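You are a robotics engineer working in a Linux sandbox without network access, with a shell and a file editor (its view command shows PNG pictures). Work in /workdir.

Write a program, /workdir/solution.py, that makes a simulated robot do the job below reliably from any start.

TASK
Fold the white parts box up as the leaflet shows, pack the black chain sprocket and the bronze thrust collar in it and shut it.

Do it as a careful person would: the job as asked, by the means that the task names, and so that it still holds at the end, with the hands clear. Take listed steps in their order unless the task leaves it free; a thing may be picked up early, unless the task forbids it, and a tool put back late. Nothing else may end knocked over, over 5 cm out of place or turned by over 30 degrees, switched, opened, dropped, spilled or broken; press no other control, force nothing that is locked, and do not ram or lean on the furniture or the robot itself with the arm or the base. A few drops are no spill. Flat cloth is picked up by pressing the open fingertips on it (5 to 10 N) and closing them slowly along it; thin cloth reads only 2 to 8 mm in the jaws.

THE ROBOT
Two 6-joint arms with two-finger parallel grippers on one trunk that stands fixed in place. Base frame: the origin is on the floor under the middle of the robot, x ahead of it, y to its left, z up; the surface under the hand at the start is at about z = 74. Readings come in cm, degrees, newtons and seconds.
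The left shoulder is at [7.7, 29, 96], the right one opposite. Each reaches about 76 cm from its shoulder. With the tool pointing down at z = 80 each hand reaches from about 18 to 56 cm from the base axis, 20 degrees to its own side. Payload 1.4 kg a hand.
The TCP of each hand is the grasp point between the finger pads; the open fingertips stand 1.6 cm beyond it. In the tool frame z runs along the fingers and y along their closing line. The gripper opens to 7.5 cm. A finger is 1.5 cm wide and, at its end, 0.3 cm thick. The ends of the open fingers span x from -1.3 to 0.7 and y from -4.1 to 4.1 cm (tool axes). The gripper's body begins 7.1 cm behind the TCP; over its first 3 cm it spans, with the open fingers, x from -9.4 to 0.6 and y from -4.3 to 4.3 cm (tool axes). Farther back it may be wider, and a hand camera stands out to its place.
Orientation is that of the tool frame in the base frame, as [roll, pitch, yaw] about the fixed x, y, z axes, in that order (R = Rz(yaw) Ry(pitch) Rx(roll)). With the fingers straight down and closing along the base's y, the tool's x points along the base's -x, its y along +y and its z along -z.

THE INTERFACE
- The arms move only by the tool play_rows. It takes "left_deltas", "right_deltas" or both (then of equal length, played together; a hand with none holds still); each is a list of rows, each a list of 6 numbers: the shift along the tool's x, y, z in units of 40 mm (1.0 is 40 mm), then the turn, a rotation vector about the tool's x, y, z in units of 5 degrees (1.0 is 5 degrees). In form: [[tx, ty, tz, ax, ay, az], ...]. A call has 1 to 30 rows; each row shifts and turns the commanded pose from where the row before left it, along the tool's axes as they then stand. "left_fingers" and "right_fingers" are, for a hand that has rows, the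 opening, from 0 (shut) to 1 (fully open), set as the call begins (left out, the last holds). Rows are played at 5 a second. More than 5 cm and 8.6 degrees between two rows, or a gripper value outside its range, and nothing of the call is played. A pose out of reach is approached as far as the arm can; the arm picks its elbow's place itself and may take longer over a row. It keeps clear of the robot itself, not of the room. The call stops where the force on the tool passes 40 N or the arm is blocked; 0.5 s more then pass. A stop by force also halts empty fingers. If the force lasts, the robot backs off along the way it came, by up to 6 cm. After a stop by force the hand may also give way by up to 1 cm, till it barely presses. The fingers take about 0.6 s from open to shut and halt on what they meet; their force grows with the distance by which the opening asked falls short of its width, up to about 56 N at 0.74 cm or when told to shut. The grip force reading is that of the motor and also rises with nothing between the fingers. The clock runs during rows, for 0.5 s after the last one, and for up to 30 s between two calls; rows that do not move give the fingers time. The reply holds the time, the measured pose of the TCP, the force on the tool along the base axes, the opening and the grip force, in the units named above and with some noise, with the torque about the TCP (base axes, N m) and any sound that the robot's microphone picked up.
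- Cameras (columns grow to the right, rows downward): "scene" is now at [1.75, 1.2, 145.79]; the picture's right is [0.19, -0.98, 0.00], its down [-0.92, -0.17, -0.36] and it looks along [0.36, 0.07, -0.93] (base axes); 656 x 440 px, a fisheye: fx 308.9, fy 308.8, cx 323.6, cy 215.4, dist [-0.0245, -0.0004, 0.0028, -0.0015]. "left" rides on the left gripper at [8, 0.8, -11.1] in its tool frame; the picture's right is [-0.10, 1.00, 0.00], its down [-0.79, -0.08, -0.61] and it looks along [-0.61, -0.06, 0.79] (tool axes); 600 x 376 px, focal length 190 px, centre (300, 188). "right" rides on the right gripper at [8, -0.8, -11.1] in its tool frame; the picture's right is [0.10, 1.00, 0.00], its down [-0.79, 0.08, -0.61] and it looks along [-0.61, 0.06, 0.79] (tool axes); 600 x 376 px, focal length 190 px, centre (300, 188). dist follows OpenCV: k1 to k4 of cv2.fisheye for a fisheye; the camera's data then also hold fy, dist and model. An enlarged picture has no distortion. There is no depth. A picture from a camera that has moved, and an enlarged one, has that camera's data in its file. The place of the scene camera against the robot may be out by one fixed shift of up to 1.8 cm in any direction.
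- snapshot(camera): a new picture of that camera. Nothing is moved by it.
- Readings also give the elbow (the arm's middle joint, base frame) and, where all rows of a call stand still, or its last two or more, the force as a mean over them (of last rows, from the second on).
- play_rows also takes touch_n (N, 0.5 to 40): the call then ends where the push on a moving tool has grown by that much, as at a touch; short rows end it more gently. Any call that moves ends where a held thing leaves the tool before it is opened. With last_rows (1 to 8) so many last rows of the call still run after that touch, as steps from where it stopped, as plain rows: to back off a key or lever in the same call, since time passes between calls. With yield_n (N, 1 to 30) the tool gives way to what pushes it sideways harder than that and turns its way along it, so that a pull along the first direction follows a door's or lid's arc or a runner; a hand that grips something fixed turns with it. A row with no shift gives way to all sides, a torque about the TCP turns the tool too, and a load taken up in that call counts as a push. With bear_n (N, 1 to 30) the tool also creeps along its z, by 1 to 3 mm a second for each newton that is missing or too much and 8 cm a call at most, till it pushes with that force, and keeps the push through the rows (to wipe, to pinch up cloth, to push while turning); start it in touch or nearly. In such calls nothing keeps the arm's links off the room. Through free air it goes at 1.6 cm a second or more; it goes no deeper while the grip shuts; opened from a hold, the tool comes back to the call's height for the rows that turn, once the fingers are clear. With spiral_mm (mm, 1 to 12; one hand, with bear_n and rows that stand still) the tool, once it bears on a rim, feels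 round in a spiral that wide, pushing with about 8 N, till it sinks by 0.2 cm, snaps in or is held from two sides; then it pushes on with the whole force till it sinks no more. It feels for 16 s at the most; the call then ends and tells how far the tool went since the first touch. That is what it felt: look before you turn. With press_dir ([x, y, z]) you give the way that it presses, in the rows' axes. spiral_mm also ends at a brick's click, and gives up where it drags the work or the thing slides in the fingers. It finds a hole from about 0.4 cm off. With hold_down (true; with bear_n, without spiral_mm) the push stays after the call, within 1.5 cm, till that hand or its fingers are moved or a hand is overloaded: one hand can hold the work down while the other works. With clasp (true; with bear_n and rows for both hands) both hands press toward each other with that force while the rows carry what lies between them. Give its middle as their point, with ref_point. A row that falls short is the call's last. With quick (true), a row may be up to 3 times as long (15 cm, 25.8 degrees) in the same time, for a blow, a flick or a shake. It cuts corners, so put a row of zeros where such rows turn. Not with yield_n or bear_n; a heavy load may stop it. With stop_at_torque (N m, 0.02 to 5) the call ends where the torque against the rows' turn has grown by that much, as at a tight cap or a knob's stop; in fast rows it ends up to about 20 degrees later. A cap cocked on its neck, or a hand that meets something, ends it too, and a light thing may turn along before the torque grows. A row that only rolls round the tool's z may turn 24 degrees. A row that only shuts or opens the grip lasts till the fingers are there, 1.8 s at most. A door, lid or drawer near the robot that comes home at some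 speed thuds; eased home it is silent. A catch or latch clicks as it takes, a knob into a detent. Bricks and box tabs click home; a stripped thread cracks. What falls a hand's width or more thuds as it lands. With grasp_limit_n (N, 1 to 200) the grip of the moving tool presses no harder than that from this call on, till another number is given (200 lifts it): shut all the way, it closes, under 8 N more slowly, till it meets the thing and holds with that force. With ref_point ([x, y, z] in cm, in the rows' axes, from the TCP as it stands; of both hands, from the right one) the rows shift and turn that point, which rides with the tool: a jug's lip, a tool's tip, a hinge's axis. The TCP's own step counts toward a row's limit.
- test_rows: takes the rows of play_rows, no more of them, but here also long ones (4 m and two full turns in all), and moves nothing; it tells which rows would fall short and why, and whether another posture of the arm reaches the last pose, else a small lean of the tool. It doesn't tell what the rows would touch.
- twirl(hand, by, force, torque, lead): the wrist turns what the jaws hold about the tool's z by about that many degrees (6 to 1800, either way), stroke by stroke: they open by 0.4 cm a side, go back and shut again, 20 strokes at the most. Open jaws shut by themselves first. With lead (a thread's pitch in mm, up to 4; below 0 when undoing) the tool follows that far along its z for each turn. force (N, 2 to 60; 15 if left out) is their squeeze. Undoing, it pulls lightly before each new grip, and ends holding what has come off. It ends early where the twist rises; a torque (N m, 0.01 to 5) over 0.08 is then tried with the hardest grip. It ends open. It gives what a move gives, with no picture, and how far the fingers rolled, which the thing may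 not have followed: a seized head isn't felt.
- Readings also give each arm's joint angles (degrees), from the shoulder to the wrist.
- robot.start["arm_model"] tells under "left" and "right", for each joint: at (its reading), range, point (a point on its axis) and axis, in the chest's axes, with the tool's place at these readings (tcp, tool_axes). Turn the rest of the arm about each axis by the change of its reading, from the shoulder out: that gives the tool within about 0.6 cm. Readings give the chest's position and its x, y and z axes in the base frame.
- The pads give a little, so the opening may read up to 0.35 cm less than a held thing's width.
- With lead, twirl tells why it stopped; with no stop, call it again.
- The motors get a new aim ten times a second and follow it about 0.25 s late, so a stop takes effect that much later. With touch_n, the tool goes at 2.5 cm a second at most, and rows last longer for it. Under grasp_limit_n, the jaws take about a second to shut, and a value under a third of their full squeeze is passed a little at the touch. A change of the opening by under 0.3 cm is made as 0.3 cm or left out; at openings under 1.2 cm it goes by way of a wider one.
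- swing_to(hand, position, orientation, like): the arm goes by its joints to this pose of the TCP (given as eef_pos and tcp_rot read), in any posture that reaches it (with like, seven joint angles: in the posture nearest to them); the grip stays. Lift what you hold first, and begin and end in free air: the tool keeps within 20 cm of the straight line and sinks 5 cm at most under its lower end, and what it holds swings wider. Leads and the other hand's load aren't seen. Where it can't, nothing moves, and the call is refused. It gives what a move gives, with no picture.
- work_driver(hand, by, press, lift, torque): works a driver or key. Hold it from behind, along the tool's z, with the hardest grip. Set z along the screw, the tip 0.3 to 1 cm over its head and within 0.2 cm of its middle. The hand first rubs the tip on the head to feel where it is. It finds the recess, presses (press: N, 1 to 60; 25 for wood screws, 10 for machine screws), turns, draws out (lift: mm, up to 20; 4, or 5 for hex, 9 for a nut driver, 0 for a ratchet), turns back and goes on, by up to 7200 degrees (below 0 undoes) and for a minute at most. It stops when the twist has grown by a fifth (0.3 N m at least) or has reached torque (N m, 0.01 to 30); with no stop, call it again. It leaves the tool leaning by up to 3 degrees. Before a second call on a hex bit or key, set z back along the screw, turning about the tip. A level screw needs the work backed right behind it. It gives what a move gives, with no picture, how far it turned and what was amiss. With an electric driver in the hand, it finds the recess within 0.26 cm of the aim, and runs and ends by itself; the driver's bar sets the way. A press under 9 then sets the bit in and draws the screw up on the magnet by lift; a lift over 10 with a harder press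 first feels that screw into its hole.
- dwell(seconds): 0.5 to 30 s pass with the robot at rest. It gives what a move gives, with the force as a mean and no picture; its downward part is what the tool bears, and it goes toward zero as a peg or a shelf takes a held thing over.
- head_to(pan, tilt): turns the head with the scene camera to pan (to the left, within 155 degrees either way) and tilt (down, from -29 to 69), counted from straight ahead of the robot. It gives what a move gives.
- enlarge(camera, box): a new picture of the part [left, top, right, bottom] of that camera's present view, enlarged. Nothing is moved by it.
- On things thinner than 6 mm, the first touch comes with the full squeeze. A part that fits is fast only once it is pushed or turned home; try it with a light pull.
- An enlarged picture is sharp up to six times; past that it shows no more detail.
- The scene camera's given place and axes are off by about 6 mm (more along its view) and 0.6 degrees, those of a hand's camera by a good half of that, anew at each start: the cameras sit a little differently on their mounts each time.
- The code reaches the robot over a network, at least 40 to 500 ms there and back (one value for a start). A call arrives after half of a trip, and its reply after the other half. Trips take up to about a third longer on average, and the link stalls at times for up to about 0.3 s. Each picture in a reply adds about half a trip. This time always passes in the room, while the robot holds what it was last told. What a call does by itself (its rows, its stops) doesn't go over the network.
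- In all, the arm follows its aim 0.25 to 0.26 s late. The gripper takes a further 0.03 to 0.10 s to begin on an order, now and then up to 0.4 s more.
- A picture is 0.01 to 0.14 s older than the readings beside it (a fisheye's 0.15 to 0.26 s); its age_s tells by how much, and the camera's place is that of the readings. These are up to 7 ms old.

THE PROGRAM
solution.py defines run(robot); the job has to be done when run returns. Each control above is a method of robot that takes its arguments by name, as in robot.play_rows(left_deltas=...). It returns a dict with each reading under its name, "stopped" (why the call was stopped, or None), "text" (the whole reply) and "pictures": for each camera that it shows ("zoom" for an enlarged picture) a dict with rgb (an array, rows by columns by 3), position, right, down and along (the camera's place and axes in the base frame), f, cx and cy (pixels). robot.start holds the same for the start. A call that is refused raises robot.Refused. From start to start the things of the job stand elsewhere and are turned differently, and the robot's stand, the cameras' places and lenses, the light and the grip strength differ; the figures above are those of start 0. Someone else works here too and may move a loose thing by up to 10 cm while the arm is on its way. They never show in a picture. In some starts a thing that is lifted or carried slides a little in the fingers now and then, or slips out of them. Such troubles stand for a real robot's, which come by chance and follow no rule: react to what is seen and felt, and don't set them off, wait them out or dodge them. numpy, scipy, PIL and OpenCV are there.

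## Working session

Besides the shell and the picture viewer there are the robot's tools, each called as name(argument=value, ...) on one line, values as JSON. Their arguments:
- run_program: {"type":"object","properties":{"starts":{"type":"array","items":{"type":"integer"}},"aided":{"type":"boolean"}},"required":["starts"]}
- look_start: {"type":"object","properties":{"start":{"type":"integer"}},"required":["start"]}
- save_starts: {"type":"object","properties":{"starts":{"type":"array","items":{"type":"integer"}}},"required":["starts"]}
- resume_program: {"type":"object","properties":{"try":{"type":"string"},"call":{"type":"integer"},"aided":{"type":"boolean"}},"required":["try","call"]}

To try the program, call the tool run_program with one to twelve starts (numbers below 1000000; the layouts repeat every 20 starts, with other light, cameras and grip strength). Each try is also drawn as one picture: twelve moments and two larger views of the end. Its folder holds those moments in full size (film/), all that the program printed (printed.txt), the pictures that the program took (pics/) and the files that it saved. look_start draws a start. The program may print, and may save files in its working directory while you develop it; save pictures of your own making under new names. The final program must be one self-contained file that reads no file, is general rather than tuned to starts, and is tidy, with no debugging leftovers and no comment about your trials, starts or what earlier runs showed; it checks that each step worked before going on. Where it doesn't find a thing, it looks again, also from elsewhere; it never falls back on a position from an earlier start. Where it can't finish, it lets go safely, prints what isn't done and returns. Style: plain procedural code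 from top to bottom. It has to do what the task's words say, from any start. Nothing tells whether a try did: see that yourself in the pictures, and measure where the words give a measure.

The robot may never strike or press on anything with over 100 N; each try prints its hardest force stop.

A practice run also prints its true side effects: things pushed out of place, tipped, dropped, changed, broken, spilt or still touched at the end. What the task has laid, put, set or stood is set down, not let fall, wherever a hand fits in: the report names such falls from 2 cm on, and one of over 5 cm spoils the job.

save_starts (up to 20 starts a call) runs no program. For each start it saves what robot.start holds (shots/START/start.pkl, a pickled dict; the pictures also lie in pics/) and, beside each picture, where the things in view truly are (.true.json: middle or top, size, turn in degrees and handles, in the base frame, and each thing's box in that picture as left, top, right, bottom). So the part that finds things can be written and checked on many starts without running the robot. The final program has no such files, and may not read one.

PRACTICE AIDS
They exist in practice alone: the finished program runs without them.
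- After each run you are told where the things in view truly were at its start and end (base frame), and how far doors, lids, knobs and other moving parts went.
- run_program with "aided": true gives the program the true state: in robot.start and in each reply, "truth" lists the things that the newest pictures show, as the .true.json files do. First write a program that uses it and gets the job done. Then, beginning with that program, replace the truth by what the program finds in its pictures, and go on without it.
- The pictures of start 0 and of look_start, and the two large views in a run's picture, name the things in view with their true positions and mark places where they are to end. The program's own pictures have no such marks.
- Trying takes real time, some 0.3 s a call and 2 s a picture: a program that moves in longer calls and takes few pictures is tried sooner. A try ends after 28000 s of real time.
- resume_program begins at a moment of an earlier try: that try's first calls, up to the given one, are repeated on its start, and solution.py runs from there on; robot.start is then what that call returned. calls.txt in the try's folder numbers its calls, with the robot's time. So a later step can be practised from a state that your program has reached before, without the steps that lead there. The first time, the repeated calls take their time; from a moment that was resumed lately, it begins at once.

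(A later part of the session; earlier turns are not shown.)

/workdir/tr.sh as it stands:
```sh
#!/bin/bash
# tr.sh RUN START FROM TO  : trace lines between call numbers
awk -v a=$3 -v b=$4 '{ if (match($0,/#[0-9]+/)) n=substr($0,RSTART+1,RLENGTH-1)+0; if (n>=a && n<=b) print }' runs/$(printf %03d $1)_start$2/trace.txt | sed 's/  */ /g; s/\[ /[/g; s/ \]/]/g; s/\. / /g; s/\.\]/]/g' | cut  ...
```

```bash
cd /workdir; cat src/f_look.py src/g_fold.py src/m_steps.py src/n_main.py
```

```text
# ---------------------------------------------------------------- looking about

HEAD_POSES = ((10, 62), (-10, 55), (30, 68))  # pan and tilt


def picture(camera):
    return make_view(camera, S.robot.snapshot(camera=camera)["pictures"][camera])


def overview(pan, tilt):
    """A picture of the table from the head, with both arms out of the way."""
    for arm in S.arms.values():
        park(arm)
    read(S.robot.head_to(pan=pan, tilt=tilt))
    return picture("scene")


def from_above(view, xs, ys, height=0):
    """The picture's colours on a level grid over the table, the grid, and where it is in view."""
    points = np.stack(np.meshgrid(xs, ys, TABLE + height, indexing="ij"), -1)[:, :, 0]
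    eye, axes, _ = camera_pose(view, S.x)
    pixels = project(view, eye, axes, points)
    colours = cv2.remap(view.rgb, pixels.astype(np.float32), None, cv2.INTER_LINEAR) + 5.0
    return colours, points[..., :2], in_plain_view(view, S.x, eye, points, pixels)


def largest(mask):
    mask = cv2.morphologyEx(mask.astype(np.uint8), cv2.MORPH_OPEN, np.ones((3, 3)))
    _, labels, stats, _ = cv2.connectedComponentsWithStats(mask, connectivity=4)
    if len(stats) < 2:
        raise Failed("the table and the leaflet aren't seen")
    return labels == 1 + stats[1:, cv2.CC_STAT_AREA].argmax()


def survey(view):
    """Finds the table's near and right edges and the leaflet's foot, by their tints beside the blank's."""
    colours, grid, _ = from_above(view, np.arange(8, 85, 0.5), np.arange(-55, 65, 0.5))
    warmth = colours[..., 0] / colours[..., 2]
    warmth /= np.median(warmth[norm(grid - S.x[:2]) < 7])
    wood = largest(warmth > 1.3)
    S.table_edge = np.percentile(grid[wood.argmax(0), 0, 0][wood.sum(0) > 40], 30)
    S.table_end = np.median(grid[0, wood.argmax(1), 1][wood.sum(1) > 40])
    hull = cv2.convexHull(grid[largest((warmth < 0.87) & (grid[..., 0] > S.table_edge + 10))].astype(np.float32))
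    corners = cv2.approxPolyDP(hull, 1.2, True)[:, 0]
    sides = np.roll(corners, -1, axis=0) - corners
    k = np.argmin(sides[:, 1] + corners[:, 0] + sides[:, 0] / 2)
    S.leaflet = SimpleNamespace(foot=np.r_[corners[k] + sides[k] / 2, TABLE], half_width=norm(sides[k]) / 2 + 2,
                                axes=spin(2, np.arctan2(sides[k, 1], sides[k, 0])) @ spin(0, np.radians(-20)))


def find_discs(view, xs, ys):
    """The places of round, dark things of the parts' size on the table, the plainest first."""
    colours, grid, free = from_above(view, xs, ys, 0.5)
    light = np.log(colours)
    across, along = np.meshgrid(*[np.arange(-4.5, 4.6, xs[1] - xs[0])] * 2)
    radius, sector = np.hypot(across, along), np.arctan2(across, along) // (np.pi / 4) % 8

    def mean(image, zone):
        return cv2.filter2D(image, -1, zone / zone.sum(), borderType=cv2.BORDER_REPLICATE)

    inside = [mean(light, (abs(radius - 1.9) < 0.6) & (sector == k)) for k in range(8)]
    around = [mean(light, (abs(radius - 3.4) < 0.6) & (sector == k)) for k in range(8)]
    contrast = np.sort(np.minimum(np.subtract(around, inside), 1), 0)
    score = (contrast[:2].mean(0) + contrast.mean(0)).max(-1) / 2 * (mean(free * 1.0, radius < 3.2) > 0.9)
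    places = []
    while score.max() > 0.22 and len(places) < 3:
        best = grid.reshape(-1, 2)[score.argmax()]
        weight = np.maximum(score - 0.8 * score.max(), 0) * (norm(grid - best) < 2)
        places.append((grid * weight[..., None]).sum((0, 1)) / weight.sum())
        score[norm(grid - best) < 5] = 0
    return places


def find_box(shift, turn):
    """Finds the box from the head, up to so many cm and degrees from where it is thought to be."""
    for pan, tilt in HEAD_POSES:
        view, before = overview(pan, tilt), S.x.copy()
        S.x = search_pose(view, S.x, shift, turn, 1.4, S.doubt)
        forget(POSE, [2, 2, 0.08])
        if see(view, S.doubt):
            S.doubt, S.way = {name: (angle(name) - 15, angle(name) + 15) for name in S.doubt}, None
            return view
        S.x = before
    raise Failed("the box isn't found")


def find_parts():
    """Finds the parts that aren't in the box yet from the head."""
    loose = [part for part in S.parts if not part.packed]
    for pan, tilt in HEAD_POSES:
        places = find_discs(overview(pan, tilt), np.arange(S.table_edge, 75, 0.4), np.arange(S.table_end, 55, 0.4))
        places = [place for place in places if room_gap(np.r_[place, TABLE]) > 1 and norm(place - S.x[:2]) > 9]
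        if len(places) >= len(loose):
            for part, place in zip(loose, sorted(places[:len(loose)], key=lambda place: place[1])):
                part.place = place
            return
    raise Failed("a part isn't found")


def look(arm):
    """Finds the box and the angles of the creases in doubt in a new picture of this hand's camera."""
    if not see(picture(arm.hand), S.doubt):
        raise Failed("the box isn't seen")
    S.doubt = {}


def calibrate(arm):
    """Learns how a hand and its camera are off their readings, by looking at the blank in several ways."""
    side, found = -arm.sign, 0
    middle = np.array([31, side * np.clip(side * S.x[1], -2, 28), TABLE + 10])
    for shift, turn, lean, towards in (([0, 3, 3], 0, 0, 0), ([3, 6, 0], -70, 15, 180), ([-1, 0, 0], 15, 20, 90),
                                       ([-2, 5, -2], -80, 15, 0)):
        glide(arm, aims_for(arm, middle + np.multiply(shift, [1, side, 1]),
                            pointing(180 + side * turn, lean, side * towards)), opening=OPEN)
        view = picture(arm.hand)
        fit_fingertips(view)
        found += see(view, {}, roughly=found < 2)
    park(arm)
    if found < 2:
        raise Failed(f"the {arm.hand} hand's camera doesn't make out the blank")


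def get_ready(robot):
    """Finds the things on the table and calibrates both hands."""
    S.robot, S.arms = robot, {hand: make_arm(robot.start, hand) for hand in HANDS}
    S.safe_height, S.table_edge, S.next_steps, S.doubt, S.way, S.heard = 8, 10, [], {}, None, ""
    read(robot.start)
    start_estimate(38, 15, 0)
    for arm in S.arms.values():
        swing(arm, parked(arm, 0))
    survey(find_box(22, 180))
    S.parts = [SimpleNamespace(place=None, packed=False) for _ in range(2)]
    find_parts()
    for arm in S.arms.values():
        calibrate(arm)


# ---------------------------------------------------------------- folding flaps that lie on the table

KEPT = 0.59  # the share of a bend that a crease keeps when it has been held for some seconds
HOLD_ROWS = 22
MOST_LEAN = 42
PINCH_LEAN = -12


def arc(start, end, step=5.5):
    return np.linspace(start, end, int(abs(end - start) / step) + 2)


def expect(name, degrees):
    """Notes about where a crease should now rest, and that the box may have shifted."""
    S.x[SLOT[name]] = np.radians(degrees)
    loosen(POSE, [0.75, 0.75, 0.03])


def leaning(work, lean):
    """The tool with its fingers closing across the crease and its top leaning inwards."""
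    return pointing(work.heading, lean, np.degrees(np.arctan2(-work.out[1], -work.out[0])))


def slope(work, degrees):
    return work.out * np.cos(np.radians(degrees)) + [0, 0, np.sin(np.radians(degrees))]


def pinned(work, inside, lean, opening, up=0):
    """The pose with the inner fingertip on the card, that far inside the crease."""
    point = work.origin - inside * work.out + [0, 0, 2 * HALF_CARD + up]
    return point + slope(work, lean) * opening / 2, leaning(work, lean)


def on_flap(work, radius, degrees):
    """The pose with the fingers along the flap."""
    return work.origin + [0, 0, HALF_CARD] + radius * slope(work, degrees), leaning(work, degrees - 90)


def ways_to_fold(name, low_only=False):
    """Each hand and heading that might work across this flap's crease."""
    _, at, out, outline = PANELS[name]
    ways, out = [], np.array([*out, 0.0])
    for arm in S.arms.values():
        for heading in (90, 270) if out[0] else (0, 180):
            work = SimpleNamespace(arm=arm, name=name, heading=heading, out=out,
                                   origin=np.array([*at, 0]) + [0, 22 * (name[0] == "wing"), 0] + 3.2 * (name == "flap") * pointing(heading)[:, 0],
                                   length=((np.array(outline) - at) @ out[:2]).max())
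            poses = [pinned(work, 1, -7, OPEN), pinned(work, 2, -3, OPEN, 10), pinned(work, 1, MOST_LEAN, 6.5)]
            if not low_only:
                poses += [on_flap(work, r, 90 + PINCH_LEAN) for r in (2, 8)] + [pinned(work, 4.4, 32, 1.5)]
                poses += [on_flap(work, 2.5, 90 + MOST_LEAN), round_edge(work, 22)[0]]
            work.poses, work.ready = [(arm, poses, 6)], poses[1]
            ways.append(work)
    return ways


def pin(work, inside, lean, force):
    """Sets the open fingers across the flap and presses the inner one on the card."""
    move(work.arm, [pinned(work, inside, lean, OPEN, up) for up in (6, 1)], opening=OPEN)
    move(work.arm, [pinned(work, inside, lean, OPEN)], speed=2, force=[0, 0, -force], rows=6)


def prise(work):
    """Pins the blank with one fingertip and levers a low flap up by its edge with the other."""
    arm, start = work.arm, angle(work.name)
    reach = work.length * np.cos(np.radians(start))
    inside, lean = OPEN - 0.55 - reach, np.interp(start, [0, 15], [-5, -1])
    pin(work, inside, lean, 23)
    move(arm, [pinned(work, inside, lean, OPEN - 0.55)], rows=4, opening=0, grasp_limit_n=10)
    gap = max(arm.opening, work.length + 0.5)
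    inside = gap - reach
    move(arm, [pinned(work, inside, 4, gap - 0.1)], turn_speed=5)
    poses = [pinned(work, inside, x, gap - x / 60) for x in arc(4, MOST_LEAN)]
    move(arm, poses, force=[0, 0, -19])
    move(arm, poses[-1:], force=[0, 0, -14], rows=HOLD_ROWS)
    move(arm, [pinned(work, inside, 36, OPEN)], opening=OPEN, force=[0, 0, -4], rows=3)
    move(arm, [pinned(work, inside, 15, OPEN, 4)], force=[0, 0, 0])
    expect(work.name, 25)


def round_edge(work, degrees):
    """The pose with the fingers round the edge of a flap at this angle, their opening and their depth."""
    R, edge = leaning(work, PINCH_LEAN), on_flap(work, work.length, degrees)[0]
    depth = np.clip(edge[2] - 1, 1, 2.3)
    gap = depth * np.tan(np.radians(90 + PINCH_LEAN - degrees)) + 0.4
    return (edge + depth * R[:, 2] - slope(work, PINCH_LEAN) * gap / 2, R), gap + 2, depth


def bend(work):
    """Pinches a raised flap by its edge and bends it well over. Tells whether the fingers got hold of it."""
    (tips, R), opening, depth = round_edge(work, angle(work.name))
    arm, radius = work.arm, work.length - depth
    move(arm, [(tips - (depth + 2) * R[:, 2], R), (tips, R)], opening=opening)
    move(arm, [(tips, R)], opening=0, rows=4, grasp_limit_n=20)
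    if arm.opening > 1:
        move(arm, [(tips, R)], opening=opening, rows=2)
        move(arm, [(tips - (depth + 2) * R[:, 2], R)])
        return False
    move(arm, [on_flap(work, radius, x) for x in arc(90 + PINCH_LEAN, 90 + MOST_LEAN)],
         force=[0, 0, -4], opening=0, grasp_limit_n=45)
    move(arm, [on_flap(work, radius, 90 + MOST_LEAN)], rows=HOLD_ROWS)
    move(arm, [on_flap(work, radius, x) for x in arc(90 + MOST_LEAN, 90 + PINCH_LEAN)], force=[0, 0, 0])
    move(arm, [on_flap(work, radius, 90 + PINCH_LEAN)], opening=4, rows=2)
    move(arm, [on_flap(work, work.length + 1, 90 + PINCH_LEAN)])
    expect(work.name, KEPT * (90 + MOST_LEAN))
    return True


def press_over(work, top):
    """Pins the blank with one fingertip, closes the other over a standing flap and holds it bent."""
    arm = work.arm
    inside = min(OPEN - 0.8 - work.length * np.cos(np.radians(angle(work.name))), 4.5)
    pin(work, inside, 0, 16)
    for degrees, lean, rows in ((90, 15, 3), (122, 32, 3), (top, 32, 30), (122, 32, 3), (70, 10, 3)):
        a, b = np.radians([degrees, lean])
        gap = inside * np.cos(b) + work.length * np.cos(a - b)
        if degrees > 90 + lean:
            gap = (inside * np.sin(a) + HALF_CARD * (1 + np.cos(a))) / np.sin(a - b)
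        move(arm, [pinned(work, inside, lean, gap)], opening=gap - 0.2, rows=rows, grasp_limit_n=30)
    move(arm, [pinned(work, inside, 10, gap, 0.5), pinned(work, inside, 0, gap, 6)], force=[0, 0, 0])
    expect(work.name, KEPT * top)


def fold_flap(ways, least):
    """Raises a flap off the table and overbends it until it stays at no less than this angle."""
    name, top, too_low = ways[0].name, None, 22
    for _ in range(12):
        work = arrive(ways)
        start = angle(name)
        if start > least:
            return
        S.doubt = {name: (0, 120)}
        if start < too_low:
            prise(work)
        elif start < 56:
            too_low = too_low if bend(work) else start + 3
        else:
            top = min(top + (least + 5 - start) / KEPT if top else (least + 5) / KEPT, 172)
            press_over(work, top)
    raise Failed(f"the {name} won't stay up")


def list_steps():
    """Each step's function, the ways to do it and the angle at which its flap is to rest."""
    far = 1 if np.cos(S.x[2]) > 0 else -1
    steps = [(fold_flap, ways_to_fold("inner", low_only=True), 15)]
    steps += [(fold_flap, ways_to_fold(("side", s)), 74) for s in (far, -far)]
    steps += [(fold_ear, ways_to_turn(("ear", s, t)), 85) for t in (-1, 1) for s in (-far, far)]
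    steps += [(roll_front, ways_to_roll())]
    steps += [(fold_flap, ways_to_fold(("wing", s)), 89) for s in (far, -far)]
    steps += [(fold_flap, ways_to_fold("flap"), 94)]
    return steps + [(pack, ways_to_pack()), (shut_lid, ways_to_shut())]


def let_go():
    """Eases both hands off whatever they touch and parks them."""
    for arm in sorted(S.arms.values(), key=lambda arm: arm.force[2], reverse=True):
        point, R = pose_at(arm, arm.aim)
        if point[2] < TABLE + S.safe_height - 0.5:
            try:
                if arm.loaded and arm.opening > 2:
                    move(arm, [to_box(np.r_[point[:2], TABLE + HUB_GRIP], R)], touch_n=8)
            except Failed:
                point, R = pose_at(arm, arm.aim)
            try:
                arm.loaded = False
                move(arm, [to_box(point, R)], opening=arm.opening + 4, force=[0, 0, 0], rows=3)
                move(arm, [to_box(point - R[:, 2] * min(4, TABLE + S.safe_height - point[2]), R)])
                rise(arm, S.safe_height + 1)
            except Failed as trouble:
                print(trouble)
        swing(arm, parked(arm, 0))


def attempt(step, *arguments):
    """Does a step; where it goes wrong, lets go, finds everything anew and tries again."""
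    for tries_left in (2, 1, 0):
        try:
            return step(*arguments)
        except Failed as trouble:
            if not tries_left:
                raise
            print(f"{trouble}; trying again")
            let_go()
            find_box(12, 30)
            find_parts()
```

View /workdir/tmp/b.png

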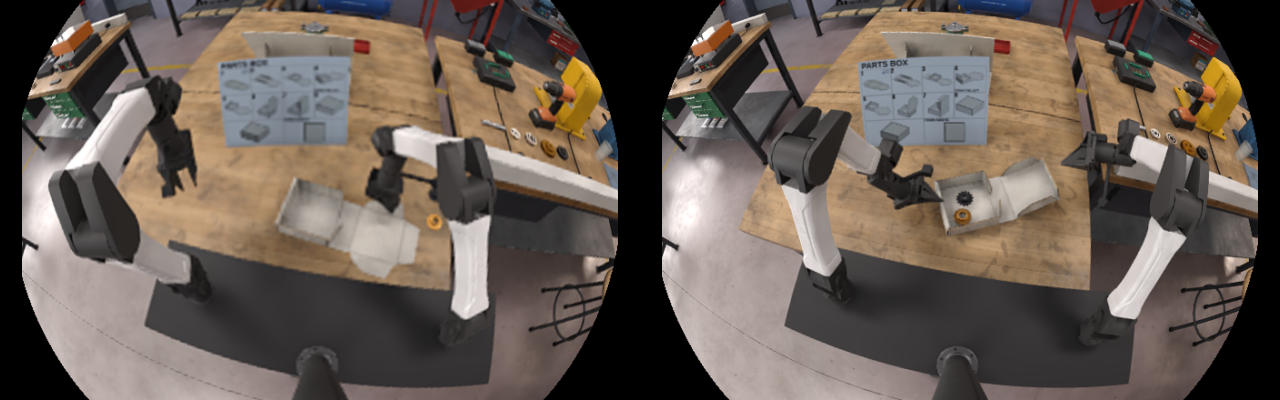

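```bash
cd /workdir; cat src/h_two.py src/k_pack.py; cat dev/dbg0.py dev/dbg1.py
```

```text
# ---------------------------------------------------------------- folding with one hand while the other holds the blank

def on_panel(name, point, angles):
    """A point of the flat blank and its panel's axes, in the box frame, with creases at these angles."""
    x = np.r_[0, 0, 0, S.x[3:]]
    for crease, degrees in angles.items():
        x[SLOT[crease]] = np.radians(degrees)
    turn, shift = (frames[NAMES.index(name)] for frames in panel_frames(x)[:2])
    return turn @ point + shift - [0, 0, TABLE], turn


def with_holder(work, held, free, v, lean):
    """Ways to take the poses held while the other hand presses on the blank at v, leaning towards +v."""
    ways = []
    for heading in (0, 180):
        hold = np.array([0, v, 2 * HALF_CARD]) + 2 * pointing(heading)[:, 0], pointing(heading, lean, 90)
        holder = [hold] * len(held) + [over(hold)] * len(free)
        way = SimpleNamespace(**vars(work), hold=hold, ready=free[0])
        way.poses = [(work.arm, held + free, 3.5), (other(work.arm), holder, 0)]
        ways.append(way)
    return ways


def over(pose):
    """The pose drawn back along the fingers until they clear the walls."""
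    point, R = pose
    return point - R[:, 2] * (8 - point[2]) / -R[2, 2], R


def hold_blank(way):
    holder = other(way.arm)
    travel(holder, *over(way.hold), 0, alone=False)
    touch_down(holder, way.hold, 12)


def release_blank(way):
    move(other(way.arm), [(way.hold[0] + [0, 0, 0.5], way.hold[1])], force=[0, 0, 0], rows=2)
    move(other(way.arm), [over(way.hold)])
    park(other(way.arm))


EAR_START = 32  # closing the open fingers at this angle takes a straight ear along


def on_ear(work, degrees, up=0):
    """The pose with the fingers astride the ear's top edge."""
    _, s, t = work.name
    point, turn = on_panel(work.name, [s * (11.3 + up), t * 11.1, 0], {work.name: degrees, ("side", s): 82 + up})
    x, z = np.array([0, work.facing, 0]), np.array([-s, 0, 0])
    return point, turn @ np.c_[x, np.cross(z, x), z]


def ways_to_turn(ear):
    ways = []
    for arm in S.arms.values():
        for facing in (-1, 1):
            work = SimpleNamespace(arm=arm, name=ear, facing=facing)
            held, free = [on_ear(work, x) for x in (EAR_START, 90, 150)], [on_ear(work, x, 6) for x in (EAR_START, 90)]
            ways += with_holder(work, held, free, *((20, 10) if ear[2] < 0 else (-10.5, -30)))
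    return ways


def fold_ear(ways, goal):
    """Turns an ear in by its top edge and overbends it until it stays at about the goal."""
    name, top = ways[0].name, None
    for _ in range(4):
        way = arrive(ways)
        arm = way.arm
        if angle(name) > goal - 7:
            return
        start = max(angle(name), EAR_START)
        top = min(top + goal - angle(name), 152) if top else goal / KEPT
        S.doubt = {name: (0, 115)}
        hold_blank(way)
        move(arm, [on_ear(way, start, up) for up in (6, 3, 0)], opening=OPEN if start < 60 else 4)
        move(arm, [on_ear(way, start)], opening=0, rows=4, grasp_limit_n=20)
        move(arm, [on_ear(way, x) for x in arc(start, top, 7.5)], turn_speed=40, rows=(top - start) // 7.5 + 27)
        move(arm, [on_ear(way, x) for x in arc(top, goal, 7.5)], turn_speed=40)
        move(arm, [on_ear(way, goal)], opening=3.5, rows=2)
        move(arm, [on_ear(way, goal, 6)])
        release_blank(way)
        expect(name, goal)
    raise Failed(f"the {name} won't stay in")


# The roll (the sum of the angles of the wall top's two creases), how far down the inner wall the
# fingertip is, the tool's lean and its opening. Sliding towards the wall's end draws the top over.
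ROLL_PATH = ((45, 3.3, -40, 5), (70, 3.3, -40, 5.6), (95, 3.3, -35, 6), (115, 3.4, -28, 5.6), (130, 3.5, -20, 4.6),
             (135, 3.6, -16, 3.5), (150, 3.8, -8, 2.7), (165, 4.0, -2, 1.9))


def behind(way, front, roll, radius=3.3, lean=-40, opening=0):
    """The pose with the inner fingertip behind the inner wall, or under its end while that is low."""
    lead = np.interp(roll, [0, 18, 45, 100], [0, 9, 9, 0])
    edge = on_panel("inner", [-1.2 * way.side, -19.2, -HALF_CARD],
                    {"front": front, "top": roll / 2 - lead, "inner": roll / 2 + lead})[0]
    downward = -slope(way, max(front + roll, 103 + lean))
    depth = min(np.interp(front + roll, [60, 110], [2, 5.36 - radius]), (edge[2] - 0.4) / max(-downward[2], 0.01))
    return edge + depth * downward + slope(way, lean) * (opening / 2 + 0.25 * (front + roll < 140)), leaning(way, lean)


def astride(way, height):
    """The pose with the fingers astride the rolled wall."""
    return np.array([-1.2 * way.side, -7.33, height]), leaning(way, 0)


def on_side(way, degrees, up=0):
    """The pose with the other hand's fingers astride a side wall, leaning towards the lid."""
    R = spin(1, way.side * np.radians(90 - degrees)) @ pointing(90, 38, 90)
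    return on_panel(("side", way.side), [way.side * 10.7, 3.1, 0], {("side", way.side): degrees})[0] - up * R[:, 2], R


def ways_to_roll():
    ways = []
    for arm, side in product(S.arms.values(), (-1, 1)):
        way = SimpleNamespace(arm=arm, name="inner", heading=90 - 90 * side, out=np.array([0, -1.0, 0]), side=side)
        way.ready = np.array([0, -15, 10]), leaning(way, -15)
        poses = [way.ready, behind(way, 0, 18), behind(way, 45, 30)] + [behind(way, 90, *ROLL_PATH[k]) for k in (0, 4)]
        holder = [on_side(way, 77, 5)] + [on_side(way, 77)] * 2 + [on_side(way, 91)] * 3 + [on_side(way, 91, 5)]
        way.poses = [(arm, poses + [astride(way, 1.5), astride(way, 8.5)], 3.5), (other(arm), holder, 3)]
        ways.append(way)
    return ways


def roll_front(ways):
    """Raises the front wall and rolls the inner wall down over the ears until its tabs click.

    The other hand holds a side wall upright, as a stop for the front wall.
    """
    way = arrive(ways)
    arm, holder, side = way.arm, other(way.arm), angle(("side", way.side))
    front, roll = angle("front"), angle("top") + angle("inner")
    travel(holder, *on_side(way, side, 5), 4.5, alone=False)
    move(holder, [on_side(way, side)])
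    move(holder, [on_side(way, side)], opening=0, rows=4, force=[0, 0, -6])
    loosen(POSE, [0.5, 0.5, 0.02])
    look(arm)
    point, R = behind(way, front, roll)
    move(arm, [(point + [0, -4, 5], R)], opening=0, rows=6)
    move(arm, [(point + [0, -2.5, 0.3], R), (point, R)], speed=6)
    states = [(x, roll + (x - front) / 5) for x in arc(front, 70, 12)]
    move(arm, [behind(way, *state) for state in states], speed=5)
    for opening in (2.5, 5):
        move(arm, [behind(way, *states[-1], opening=opening)], opening=opening)
    move(holder, [on_side(way, 91)], speed=2, rows=5)
    S.heard, S.doubt = "", {"front": (0, 92), "inner": (0, 130)}
    for state in ROLL_PATH:
        if state[0] > roll:
            press = np.interp(state[0], [45, 95, 135, 165], [0, 3, 5, 14])
            move(arm, [behind(way, 90, *state)], opening=state[3], speed=3, force=[0, 0, -press], grasp_limit_n=30)
    for _ in range(5):
        move(arm, [astride(way, 1.6)], opening=0, rows=6, force=[0, 4, -14])
        if "click" in S.heard:
            break
        move(arm, [astride(way, 2)], opening=1.5, rows=3, force=[0, 3, 0])
        move(arm, [astride(way, 4)])
        move(arm, [astride(way, 4)], opening=0, rows=4, grasp_limit_n=10)
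        move(arm, [astride(way, 3.5)], speed=1, force=[0, 3, -18], rows=4)
        move(arm, [astride(way, 1.8)], speed=1.5, force=[0, 3, -20], rows=4)
    zoom()
    move(arm, [astride(way, 1.5)], force=[0, 0, 0], rows=2)
    move(arm, [astride(way, 1.5)], opening=3, rows=3)
    move(arm, [astride(way, 8.5)])
    move(holder, [on_side(way, 90)], opening=3.5, force=[0, 0, 0], rows=3)
    move(holder, [on_side(way, 90, 5)])
    park(holder)
    zoom()
    S.doubt = {("ear", way.side, 1): (45, 100)}
    if "click" not in S.heard:
        expect("front", 55)
        S.x[[SLOT["top"], SLOT["inner"]]] = np.radians([48, 56])
        S.doubt.update(front=(30, 92), inner=(30, 130))
        raise Failed("the tabs haven't clicked")
    for name in (("side", -1), ("side", 1), ("ear", -1, -1), ("ear", 1, -1)):
        S.x[SLOT[name]] = np.pi / 2
    S.x[[SLOT["top"], SLOT["inner"]]] = np.radians([80, 100])
    expect("front", 90)


# ---------------------------------------------------------------- handling the parts

HUB_GRIP = 0.5  # the fingertips' height for taking a part by its hub, just over its flange


def grips(arm, places):
    """The least leaning way to hold a part that suits all these places: a tool orientation for each."""
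    points = np.array([[[*place, TABLE + height] for place in places] for height in (HUB_GRIP, 9)])
    back = [np.degrees(np.arctan2(*(arm.base[:2] - place)[::-1])) for place in places]
    for lean in sorted(range(-15, 46, 5), key=abs):
        for turn in (0, 20, -20, 45, -45, 70, -70):
            R = np.array([pointing(x + turn, lean, x + turn) for x in back])
            q = aims_for(arm, points, np.stack([R, R]))
            centres, radii = balls(arm, q, OPEN)
            if slack(arm, q).min() > 5 and (room_gap(centres) - radii).min() > 1.2:
                return R
    raise Failed("a part is out of reach")


def steer(arm, point, R, **options):
    """Goes to a pose and makes up for most of what the arm misses it by. Gives the point aimed at."""
    move(arm, [(point, R)], **options)
    miss = where(arm) - point
    if norm(miss) > 0.3:
        point = point - 0.6 * miss
        move(arm, [(point, R)])
    return point


def take(arm, part, R):
    """Looks at a part from near by, takes it by its hub and lifts it a little."""
    travel(arm, *to_box(np.r_[part.place, TABLE + 9], R), OPEN)
    for height in (6, 2.5):
        places = find_discs(picture(arm.hand), *(part.place[:, None] + np.arange(-9, 9, 0.2)))
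        places = [place for place in places if norm(place - part.place) < 4]
        if not places:
            raise Failed("a part isn't where it was")
        part.place = places[0]
        point, turn = to_box(np.r_[part.place, TABLE + height], R)
        move(arm, [(point, turn)], speed=6)
    point = steer(arm, point - [0, 0, 1.55], turn, speed=4)
    move(arm, [(point, turn)], opening=0, rows=4, grasp_limit_n=15)
    if arm.opening > 3.5:  # a fingertip has met the flange
        move(arm, [(point + [0, 0, 0.5], turn)], opening=arm.opening + 0.8, rows=3)
        move(arm, [(point + [0, 0, 0.5], turn)], opening=0, rows=4, grasp_limit_n=15)
    move(arm, [(point, turn)], opening=max(arm.opening + 0.7, 3.6), rows=2)
    move(arm, [(point - [0, 0, 0.5], turn)], speed=2, force=[0, 0, -3], rows=3)
    move(arm, [(point - [0, 0, 0.5], turn)], opening=0, rows=4, grasp_limit_n=50)
    arm.loaded = True
    convey(arm, [(point + [0, 0, 1], turn)], speed=4, force=[0, 0, 0])


def convey(arm, poses, **options):
    """Moves the part in the fingers. It may shift in them, but not leave them."""
    for pose in poses:
        try:
            move(arm, [pose], **options)
        except Failed as trouble:
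            if "left the tool" not in str(trouble) or arm.opening < 2:
                raise
            move(arm, [pose], **options)
        if arm.opening < 2:
            raise Failed("the part isn't in the fingers")


def set_down(arm, point, R):
    """Lowers the part in the fingers until it bears on what lies at this point, and lets go."""
    convey(arm, [(point + [0, 0, 2], R)], speed=6)
    point = steer(arm, point + [0, 0, 1.6], R) - [0, 0, 1.6 - HUB_GRIP]
    convey(arm, [(point, R)], speed=1.5, force=[0, 0, -4], rows=6)
    move(arm, [(point, R)], force=[0, 0, 0], opening=arm.opening + 1.2, rows=3)
    arm.loaded = False
    move(arm, [(point + [0, 0, 8.5], R)])


def put_aside():
    """Moves the parts to the right, off the blank's way and within easy reach."""
    arm = S.arms["right"]
    spots = np.stack(np.meshgrid(np.arange(S.table_edge + 6, 52), np.arange(max(S.table_end + 6, -33), -10)), -1).reshape(-1, 2)
    spots = spots[abs(norm(spots - arm.base[:2]) - 34) < 11]
    for part, second in (S.parts, S.parts[::-1]):
        rim = blank_rims(S.x[None, POSE])[0, :, :2]
        free = spots[(norm(spots - second.place) > 9) & (norm(spots[:, None] - rim).min(1) > 6)]
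        worth = norm(free - [33, 10]) - 0.15 * norm(free - part.place)
        upright = grips(arm, [part.place])[0, 2, 2] < -0.999
        if len(free) and not (upright and norm(part.place - [33, 10]) > worth.max() - 3):
            spot = free[worth.argmax()]
            start, end = grips(arm, [part.place, spot])
            take(arm, part, start)
            convey(arm, [to_box(np.r_[part.place, TABLE + 2.7], start), to_box(np.r_[spot, TABLE + 2.7], end)], speed=12)
            set_down(arm, *to_box(np.r_[spot, TABLE], end))
            part.place = spot


def ways_to_pack():
    """The two parts side by side on the floor, set in with the fingers closing across the box."""
    ways = []
    for R in map(pointing, (90, 270)):
        spots = [np.array([u, 0, 2 * HALF_CARD]) + ahead * R[:, 0] for u, ahead in ((-2.9, 0.3), (2.9, 2.4))]
        poses = [(spot + [0, 0, up], R) for spot in spots for up in (HUB_GRIP, 9)]
        ways.append(SimpleNamespace(arm=S.arms["right"], spots=spots, R=R, ready=(np.array([0, 0, 10]), R),
                                    poses=[(S.arms["right"], poses, 4.5)]))
    return ways


def pack(ways):
    """Sets the parts into the box."""
    for k, part in enumerate(S.parts):
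        if not part.packed:
            way = arrive(ways)
            arm, R = way.arm, grips(way.arm, [part.place])[0]
            take(arm, part, R)
            start = to_box(np.r_[part.place, TABLE + 7.8], R)
            convey(arm, [start, (way.spots[k] + [0, 0, 7.5], way.R)], speed=14, turn_speed=40)
            set_down(arm, way.spots[k], way.R)
            part.packed = True
import pickle, time, json
np.set_printoptions(precision=2, suppress=True, linewidth=200)
def overlay(view,x,good=None,k=2):
    e=edges_in_view(view,x); im=cv2.resize(view.rgb[:,:,::-1],None,fx=k,fy=k,interpolation=cv2.INTER_CUBIC)
    for i in np.where(e.seen)[0]:
        cv2.circle(im,tuple(((e.pixels[i]+0.5)*k*4-2).round().astype(int).tolist()),5,(0,200,0) if good is None or good[i] else (0,0,255),-1,shift=2)
    return im
import sys, base64, zlib
LOG=[]; CALLS=[0]
class Counting:
    def __init__(s,r): s.r=r; s.Refused=r.Refused; s.start=r.start
    def __getattr__(s,n):
        def f(**k):
            CALLS[0]+=1; r=getattr(s.r,n)(**k)
            if 'truth' in r: S.truth={t['name']:t for t in r['truth']}
            return r
        return f
_read=read
def read(reply):
    for l in reply['text'].split('\n'):
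        if not l.startswith(('left_','right_','chest','head','time_s','left joints','right joints','stops so far')): trace('  >>',l[:200])
    S.time=reply['time_s']; S.grip={h:reply[h+'_gripper_force'] for h in HANDS}
    if 'out of reach' in reply['text']: trace('SHORT ROW')
    return _read(reply)
TN={'front':'front wall','top':'wall top','inner':'inner wall','back':'back wall','lid':'lid','flap':'lid flap'}
for s,a in ((-1,'left'),(1,'right')):
    TN['side',s]=a+' side'; TN['wing',s]=a+' lid wing'; TN['ear',s,-1]=a+' front ear'; TN['ear',s,1]=a+' back ear'
def short(n): return n if isinstance(n,str) else n[0][0]+''.join('-+'[k>0] for k in n[1:])
def true_x():
    x=S.x.copy(); T=getattr(S,'truth',{}); b=T.get('white parts box')
    for n,t in TN.items():
        if 'white parts box '+t in T: x[SLOT[n]]=np.radians(T['white parts box '+t]['now'])
    if b: x[:3]=b['centre'][0],b['centre'][1],np.radians(b['yaw'])
    else:
        _,_,ax,pv=panel_frames(np.r_[0,0,0,x[3:]])
        for n in ('back','front','lid','inner','flap'):
            t=T.get('white parts box '+TN[n])
            if t:
                k=NAMES.index(n); x[2]=np.arctan2(t['axis'][1],t['axis'][0])-np.arctan2(ax[k][1],ax[k][0]); x[:2]=t['pivot'][:2]-(spin(2,x[2])@pv[k])[:2]; break
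    if x[SLOT['front']]<0.8 and 'white parts box wall top' in T and 'white parts box inner wall' in T: x[SLOT['inner']]+=x[SLOT['top']]; x[SLOT['top']]=0
    x[2]=S.x[2]+(x[2]-S.x[2]+np.pi)%(2*np.pi)-np.pi
    return x
def state():
    T=getattr(S,'truth',{}); b=T.get('white parts box')
    return ' '.join(f"{short(n)}={T['white parts box '+t]['now']:.0f}" for n,t in TN.items() if 'white parts box '+t in T and abs(T['white parts box '+t]['now'])>1.5)+(f" B{b['centre']},{b['yaw']:.0f},{b['tilt']}" if b else '')
TRACE=open('trace.txt','w')
def trace(*a): print(*a,file=TRACE,flush=True)
def say(tag,out=False):
    trace('==',f'{S.time:.0f} #{CALLS[0]}',tag,state())
    if out: print(f'{S.time:.0f} #{CALLS[0]}',tag,state())
def savelog(): pickle.dump((S.arms,LOG,S.table_edge),open('log.pkl','wb'))
_play=play
def play(arm,aims,**k):
    try: r=None; _play(arm,aims,**k); r=True
    except Failed as e: r=False; err=e
    f=sys._getframe(1)
    while f.f_code.co_name in('move','glide','<listcomp>'): f=f.f_back
    at=k.get('at',TIP); aim=(pose_at(arm,arm.aim,at)[0]-[S.x[0],S.x[1],TABLE])@spin(2,S.x[2])
    trace(f'#{CALLS[0]} {f.f_code.co_name}:{f.f_lineno-f.f_code.co_firstlineno}',arm.hand[0],aim.round(1),'d',(where(arm,at)-aim).round(1),'F',(arm.felt@spin(2,S.x[2])).round(),f'op {arm.opening:.2f} g {S.grip[arm.hand]:.0f}','' if r else 'STOP',state())
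    if not r: raise err
_see=see
def see(view,creases,roughly=False):
    x0,c0=S.x.copy(),S.cov.copy(); t=time.time(); ok=_see(view,creases,roughly); xt=true_x(); d=S.x-xt; LOG.append((view,x0.copy(),c0.copy(),creases,xt,roughly))
    wrong={short(n):round(float(np.degrees(d[SLOT[n]])),1) for n in NAMES[1:] if abs(d[SLOT[n]])>0.035}
    msg=f"  look {len(LOG)-1} #{CALLS[0]} {view.name[0]} ok={ok} {S.good.sum() if ok else 0}/{S.share if ok else 0:.2f} dpose {d[:2].round(1)} {np.degrees(d[2]):.1f} {wrong} {time.time()-t:.1f}s "+state(); trace(msg)
    if AIDED and (not ok and S.cov[0,0]>2.2 or ok and  (norm(d[:2])>3 or abs(d[2])>0.08 or abs(d[CREASES]).max()>0.15)):
        trace('VISION RESET'); S.x,S.cov=x0,c0; S.x[:17]=xt[:17]; S.x[:2]+=getattr(S,'off',0); S.x[PLAY]=0; forget(POSE,[.3,.3,.02]); forget(CREASES,.02); forget(PLAY,0.003)
        S.x,S.cov,_,S.good=fit(view,S.x,S.x,S.cov,(8,5,3,2)); S.share=0; return True
    if ok: S.off=d[:2]
    return ok
AIDED=True; RETRY=False
def wrap(name):
    f=globals()[name]
    def g(*a,**k):
        r=f(*a,**k); say(name+' '+' '.join(short(x.name) + ' '+x.arm.hand[0] if hasattr(x,'name') and hasattr(x,'arm') else str(np.round(x,1)) for x in a if hasattr(x,'name') or isinstance(x,(int,float,np.ndarray)))); return r
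    globals()[name]=g
for n in 'drag carry prise bend press_over fold_ear roll_front let_go pack lift_lid shut_lid'.split():
    if n in globals(): wrap(n)
def zoom(cen=(0,0,3),size=110):
    if not hasattr(S,'scene'): S.scene=make_view('scene',S.robot.snapshot(camera='scene')['pictures']['scene'])
    q=project(S.scene,S.scene.p,S.scene.R,to_room(cen,np.eye(3))[0])
    S.robot.enlarge(camera='scene',box=[int(q[0]-size/2),int(q[1]-size/2),int(q[0]+size/2),int(q[1]+size/2)])
def checkpoint(tag):
    keep={k:v for k,v in vars(S).items() if k not in('robot','scene','seen','way','heard','next_steps')}
    pickle.dump((keep,CALLS[0]),open(f'ck_{tag}.pkl','wb')); say('CHECKPOINT '+tag); savelog()
def restore(robot,blob):
    keep,CALLS[0]=pickle.loads(zlib.decompress(base64.b64decode(blob))); vars(S).update(keep); S.robot=Counting(robot); S.way=None; S.heard=''; S.next_steps=[]; read(robot.start)
    for a in S.arms.values(): a.loaded=False
def begin(robot):
    global T0; T0=time.time()
    try:
        get_ready(Counting(robot))
        P=[S.truth[k]['centre'][:2] for k in ('black chain sprocket','bronze thrust collar') if k in getattr(S,'truth',{})]
        trace('room',S.table_edge,S.table_end,S.leaflet.foot,S.leaflet.half_width,S.leaflet.axes[:,0],[p.place for p in S.parts],P)
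        for h in HANDS: trace("mount",S.x[MOUNT[h]][6:9],np.degrees(S.x[MOUNT[h]][9:]),np.degrees(S.x[MOUNT[h]][:6]))
        attempt(put_aside); trace('parts',[p.place for p in S.parts]); checkpoint('0')
    finally: savelog()
def resync(robot, blob, call):
    restore(robot, blob); CALLS[0] = call; S.next_steps=[]
    read(robot.start)
    for arm in S.arms.values():
        p, R = forward(arm, arm.q)[2:]
        swing(arm, inverse(arm, p + [0, 0, 1], R))
    S.robot.snapshot(camera='scene'); read(S.robot.dwell(seconds=0.5)); S.x[:17] = true_x()[:17]
def do_steps(first=0,last=99):
    steps=list_steps()
    try:
        for k,(do,ways,*goal) in enumerate(steps):
            if first<=k<last:
                S.next_steps=[step[1] for step in steps[k+1:]]; _=0
                if RETRY: attempt(do,ways,*goal)
                else: do(ways,*goal)
                S.next_steps=[]; checkpoint(str(k+1))
    finally: savelog()

def finish(body):
    try: body()
    except Failed as e: print('FAILED',e)
    say('end',True); print('real',round(time.time()-T0))
T0=time.time()
```

```bash
cd /workdir; python3 -c "
from PIL import Image, ImageDraw
import glob
W,H=328,220
c=Image.new('RGB',(W*5,H*4))
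for s in range(20):
    f=sorted(glob.glob(f'shots/{s}/pics/*scene.png'))[0]
    im=Image.open(f).resize((W,H)); ImageDraw.Draw(im).text((3,3),str(s),fill='yellow')
    c.paste(im,(W*(s%5),H*(s//5)))
c.save('tmp/b.png')
"; ./tr.sh 42 18 490 500 w | cut -c1-260
```

```text
cut: invalid byte/character position ‘w’
Try 'cut --help' for more information.
```

View /workdir/tmp/b.png

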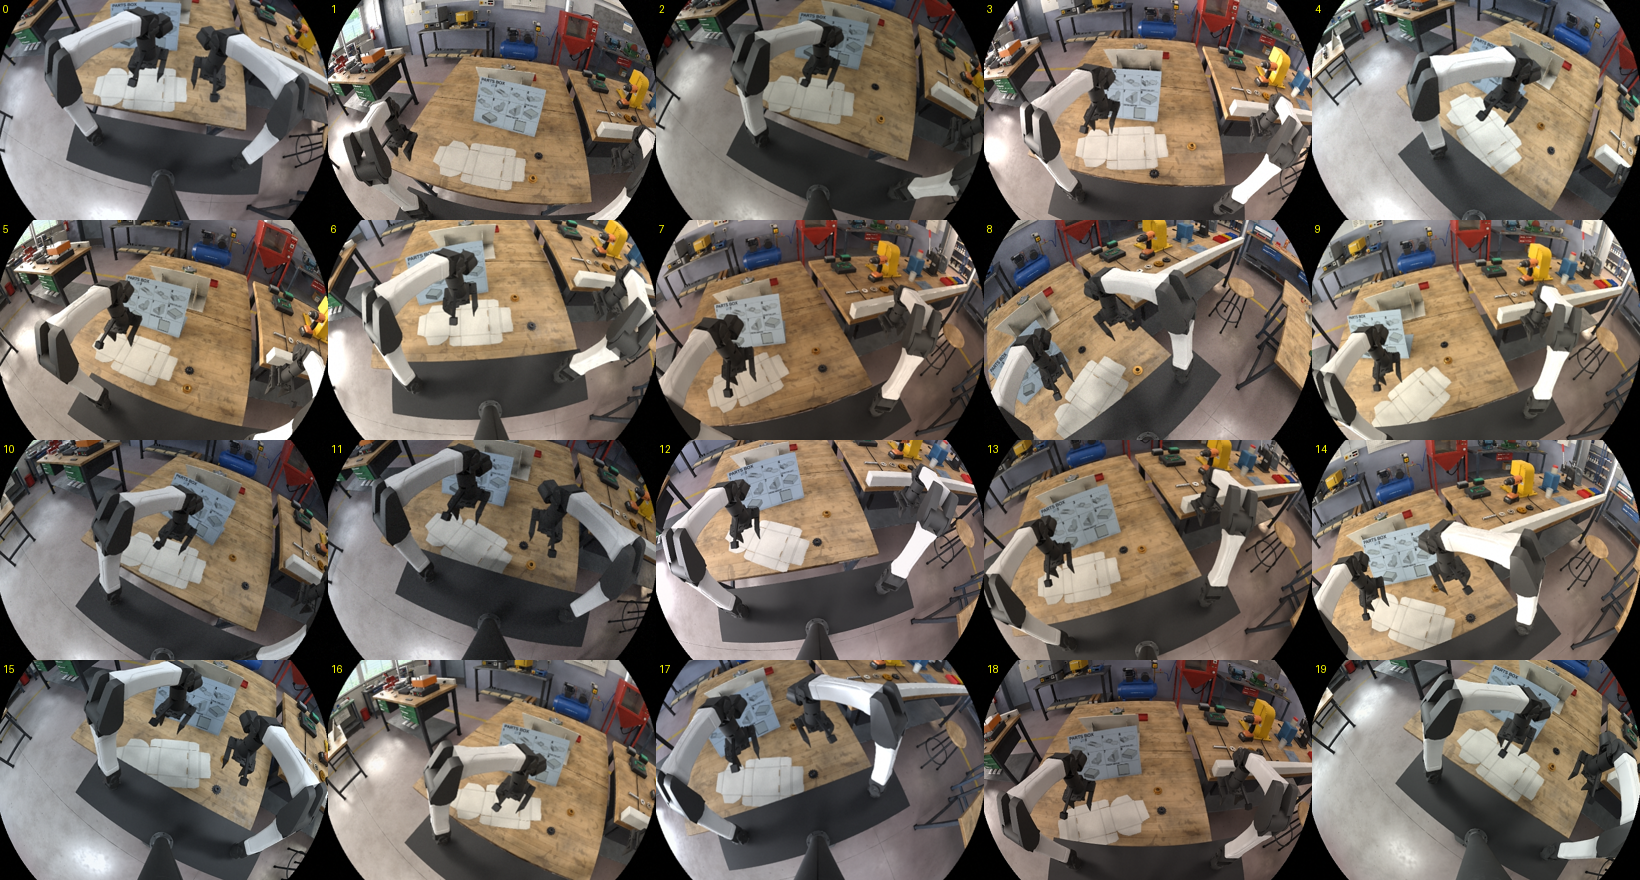

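```bash
cd /workdir; cat tr.sh; ./tr.sh 42 18 477 500 | cut -c1-230
```

```text
#!/bin/bash
# tr.sh RUN START FROM TO  : trace lines between call numbers
awk -v a=$3 -v b=$4 '{ if (match($0,/#[0-9]+/)) n=substr($0,RSTART+1,RLENGTH-1)+0; if (n>=a && n<=b) print }' runs/$(printf %03d $1)_start$2/trace.txt | sed 's/  */ /g; s/\[ /[/g; s/ \]/]/g; s/\. / /g; s/\.\]/]/g' | cut -c1-${5:-170}
#477 set_down:7 r [2.7 -1.8 9.2] d [0.2 -0.2 -0.3] F [1 0 -2] op 4.28 g 0 front=90 top=80 inner=99 s-=89 e--=90 e-+=84 s+=90 w+=92 e+-=90 e++=70 B[38.8, 5.9, 74.1],-154,0
== 1004 #477 pack front=90 top=80 inner=99 s-=89 e--=90 e-+=84 s+=90 w+=92 e+-=90 e++=70 B[38.8, 5.9, 74.1],-154,0
== 1004 #477 CHECKPOINT 12 front=90 top=80 inner=99 s-=89 e--=90 e-+=84 s+=90 w+=92 e+-=90 e++=70 B[38.8, 5.9, 74.1],-154,0
#478 travel:9 r [1.2 20 16] d [0 -0.2 -0.4] F [-1 1 -2] op 7.48 g 0 top=80 inner=99 flap=95 s-=89 w-=90 e-+=84 s+=90 w+=92 e+-=90 e++=70 B[38.8, 5.9, 74.1],-154,0
 look 4 #479 r ok=True 304/0.82 dpose [-0 0.3] -0.3 {} 0.3s top=80 inner=99 flap=95 s-=89 w-=90 e-+=84 s+=90 w+=92 e+-=90 e++=70 B[38.8, 5.9, 74.1],-154,0
#480 travel:6 l [-7.5 -27.9 23.4] d [0.6 -0.1 -0.4] F [-1 0 -1] op 4.01 g 0 top=80 inner=99 flap=95 s-=89 w-=90 e--=90 e-+=84 s+=90 w+=92 e++=70 B[38.8, 5.9, 74.1],-154,0
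#481 travel:9 l [-1.2 -8 9] d [0.3 0.2 -0.8] F [-1 -1 1] op 0.00 g 42 front=90 top=80 inner=99 flap=95 s-=89 w-=90 e--=90 e-+=84 s+=90 w+=92 e+-=90 B[38.8, 5.9, 74.1],-15
#482 touch_down:2 l [-1.2 -6.7 6.6] d [0.6 0 -0.1] F [3 -4 6] op 0.00 g 42 front=90 top=80 inner=99 flap=95 s-=89 w-=90 e--=91 e-+=84 s+=90 w+=92 e+-=90 B[38.9, 5.8, 74.1
#483 touch_down:3 l [-1.2 -6.7 5.6] d [0.3 0.4 0.7] F [-0 -9 24] op 0.00 g 42 front=91 top=80 inner=99 flap=95 s-=89 w-=90 e--=91 e-+=84 s+=90 w+=92 e+-=90 B[39.1, 5.3, 7
 look 5 #484 r ok=True 281/0.79 dpose [0.1 0.3] 0.1 {} 0.5s front=91 top=80 inner=99 flap=95 s-=89 w-=90 e--=91 e-+=84 s+=90 w+=92 e+-=90 B[39.1, 5.3, 74.1],-155,0
#487 lift_lid:9 r [1.2 27.3 2.7] d [-0 -0.2 0.3] F [-0 -1 2] op 3.98 g 0 front=90 top=80 inner=99 flap=95 s-=89 w-=90 e-+=84 s+=90 w+=92 e+-=90 B[39.1, 5.3, 74.1],-155,0
#488 lift_lid:10 r [1.2 27.3 2.7] d [-0.1 -0.1 0.2] F [-0 -2 5] op 0.23 g 28 front=90 top=80 inner=99 flap=96 s-=89 w-=90 e-+=84 s+=90 w+=92 e+-=90 B[39.1, 5.3, 74.1],-15
#489 lift_lid:11 r [1.2 18 17.3] d [-0 -0.6 -1.1] F [4 3 -2] op 0.24 g 29 front=90 top=80 inner=99 lid=52 flap=74 s-=89 w-=90 e-+=84 s+=89 w+=92 e+-=91 e++=71 B[39.1, 5.2
#490 lift_lid:12 r [1.2 18 17.3] d [-0.1 -0.6 -1] F [4 2 -2] op 0.23 g 27 front=90 top=80 inner=99 lid=52 flap=74 s-=89 w-=90 e-+=84 s+=89 w+=92 e+-=91 e++=72 B[39.1, 5.1
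#492 lift_lid:14 r [1.2 24.5 10.5] d [-0 -0.2 -0] F [6 -0 -1] op 0.23 g 28 front=90 top=80 inner=99 back=3 lid=28 flap=88 s-=89 w-=90 e-+=84 s+=89 w+=92 e+-=91 B[39.2, 5.
#493 lift_lid:15 r [1.2 24.5 10.5] d [-0.3 -0.3 0.1] F [6 0 0] op 4.03 g 0 front=90 top=80 inner=99 lid=22 flap=88 s-=89 w-=90 e-+=84 s+=89 w+=92 e+-=91 B[39.2, 5.1, 74.1
#494 lift_lid:16 r [1.2 20 16] d [0 0.2 0.2] F [7 -1 -2] op 4.03 g 0 front=90 top=80 inner=99 lid=22 flap=88 s-=89 w-=90 e-+=84 s+=89 w+=92 e+-=91 e++=72 B[39.2, 5.1, 74.
 look 6 #495 r ok=True 235/0.64 dpose [0.1 0.2] -0.4 {'lid': -22.4, 'flap': 6.7} 1.8s front=90 top=80 inner=99 lid=22 flap=88 s-=89 w-=90 e-+=84 s+=89 w+=92 e+-=91 e++=72
VISION RESET
== 1043 #495 lift_lid lid r front=90 top=80 inner=99 lid=22 flap=88 s-=89 w-=90 e-+=84 s+=89 w+=92 e+-=91 e++=72 B[39.2, 5.1, 74.1],-155,0
== 1043 #495 CHECKPOINT lifted front=90 top=80 inner=99 lid=22 flap=88 s-=89 w-=90 e-+=84 s+=89 w+=92 e+-=91 e++=72 B[39.2, 5.1, 74.1],-155,0
 >> the right wrist leant on something, up to 33 N
 >> stopped in row 18 (right hand): the arm was blocked (hand on something outside); the commanded pose is now the measured one
#496 shut_lid:13 r [0.2 27.3 13.9] d [0 0 0] F [2 -3 -1] op 0.00 g 38 STOP front=90 top=80 inner=99 lid=22 flap=88 s-=89 w-=90 e-+=84 s+=89 w+=92 e+-=91 e++=72 B[39.2, 5.
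== 1049 #496 end front=90 top=80 inner=99 lid=22 flap=88 s-=89 w-=90 e-+=84 s+=89 w+=92 e+-=91 e++=72 B[39.2, 5.1, 74.1],-155,0
```

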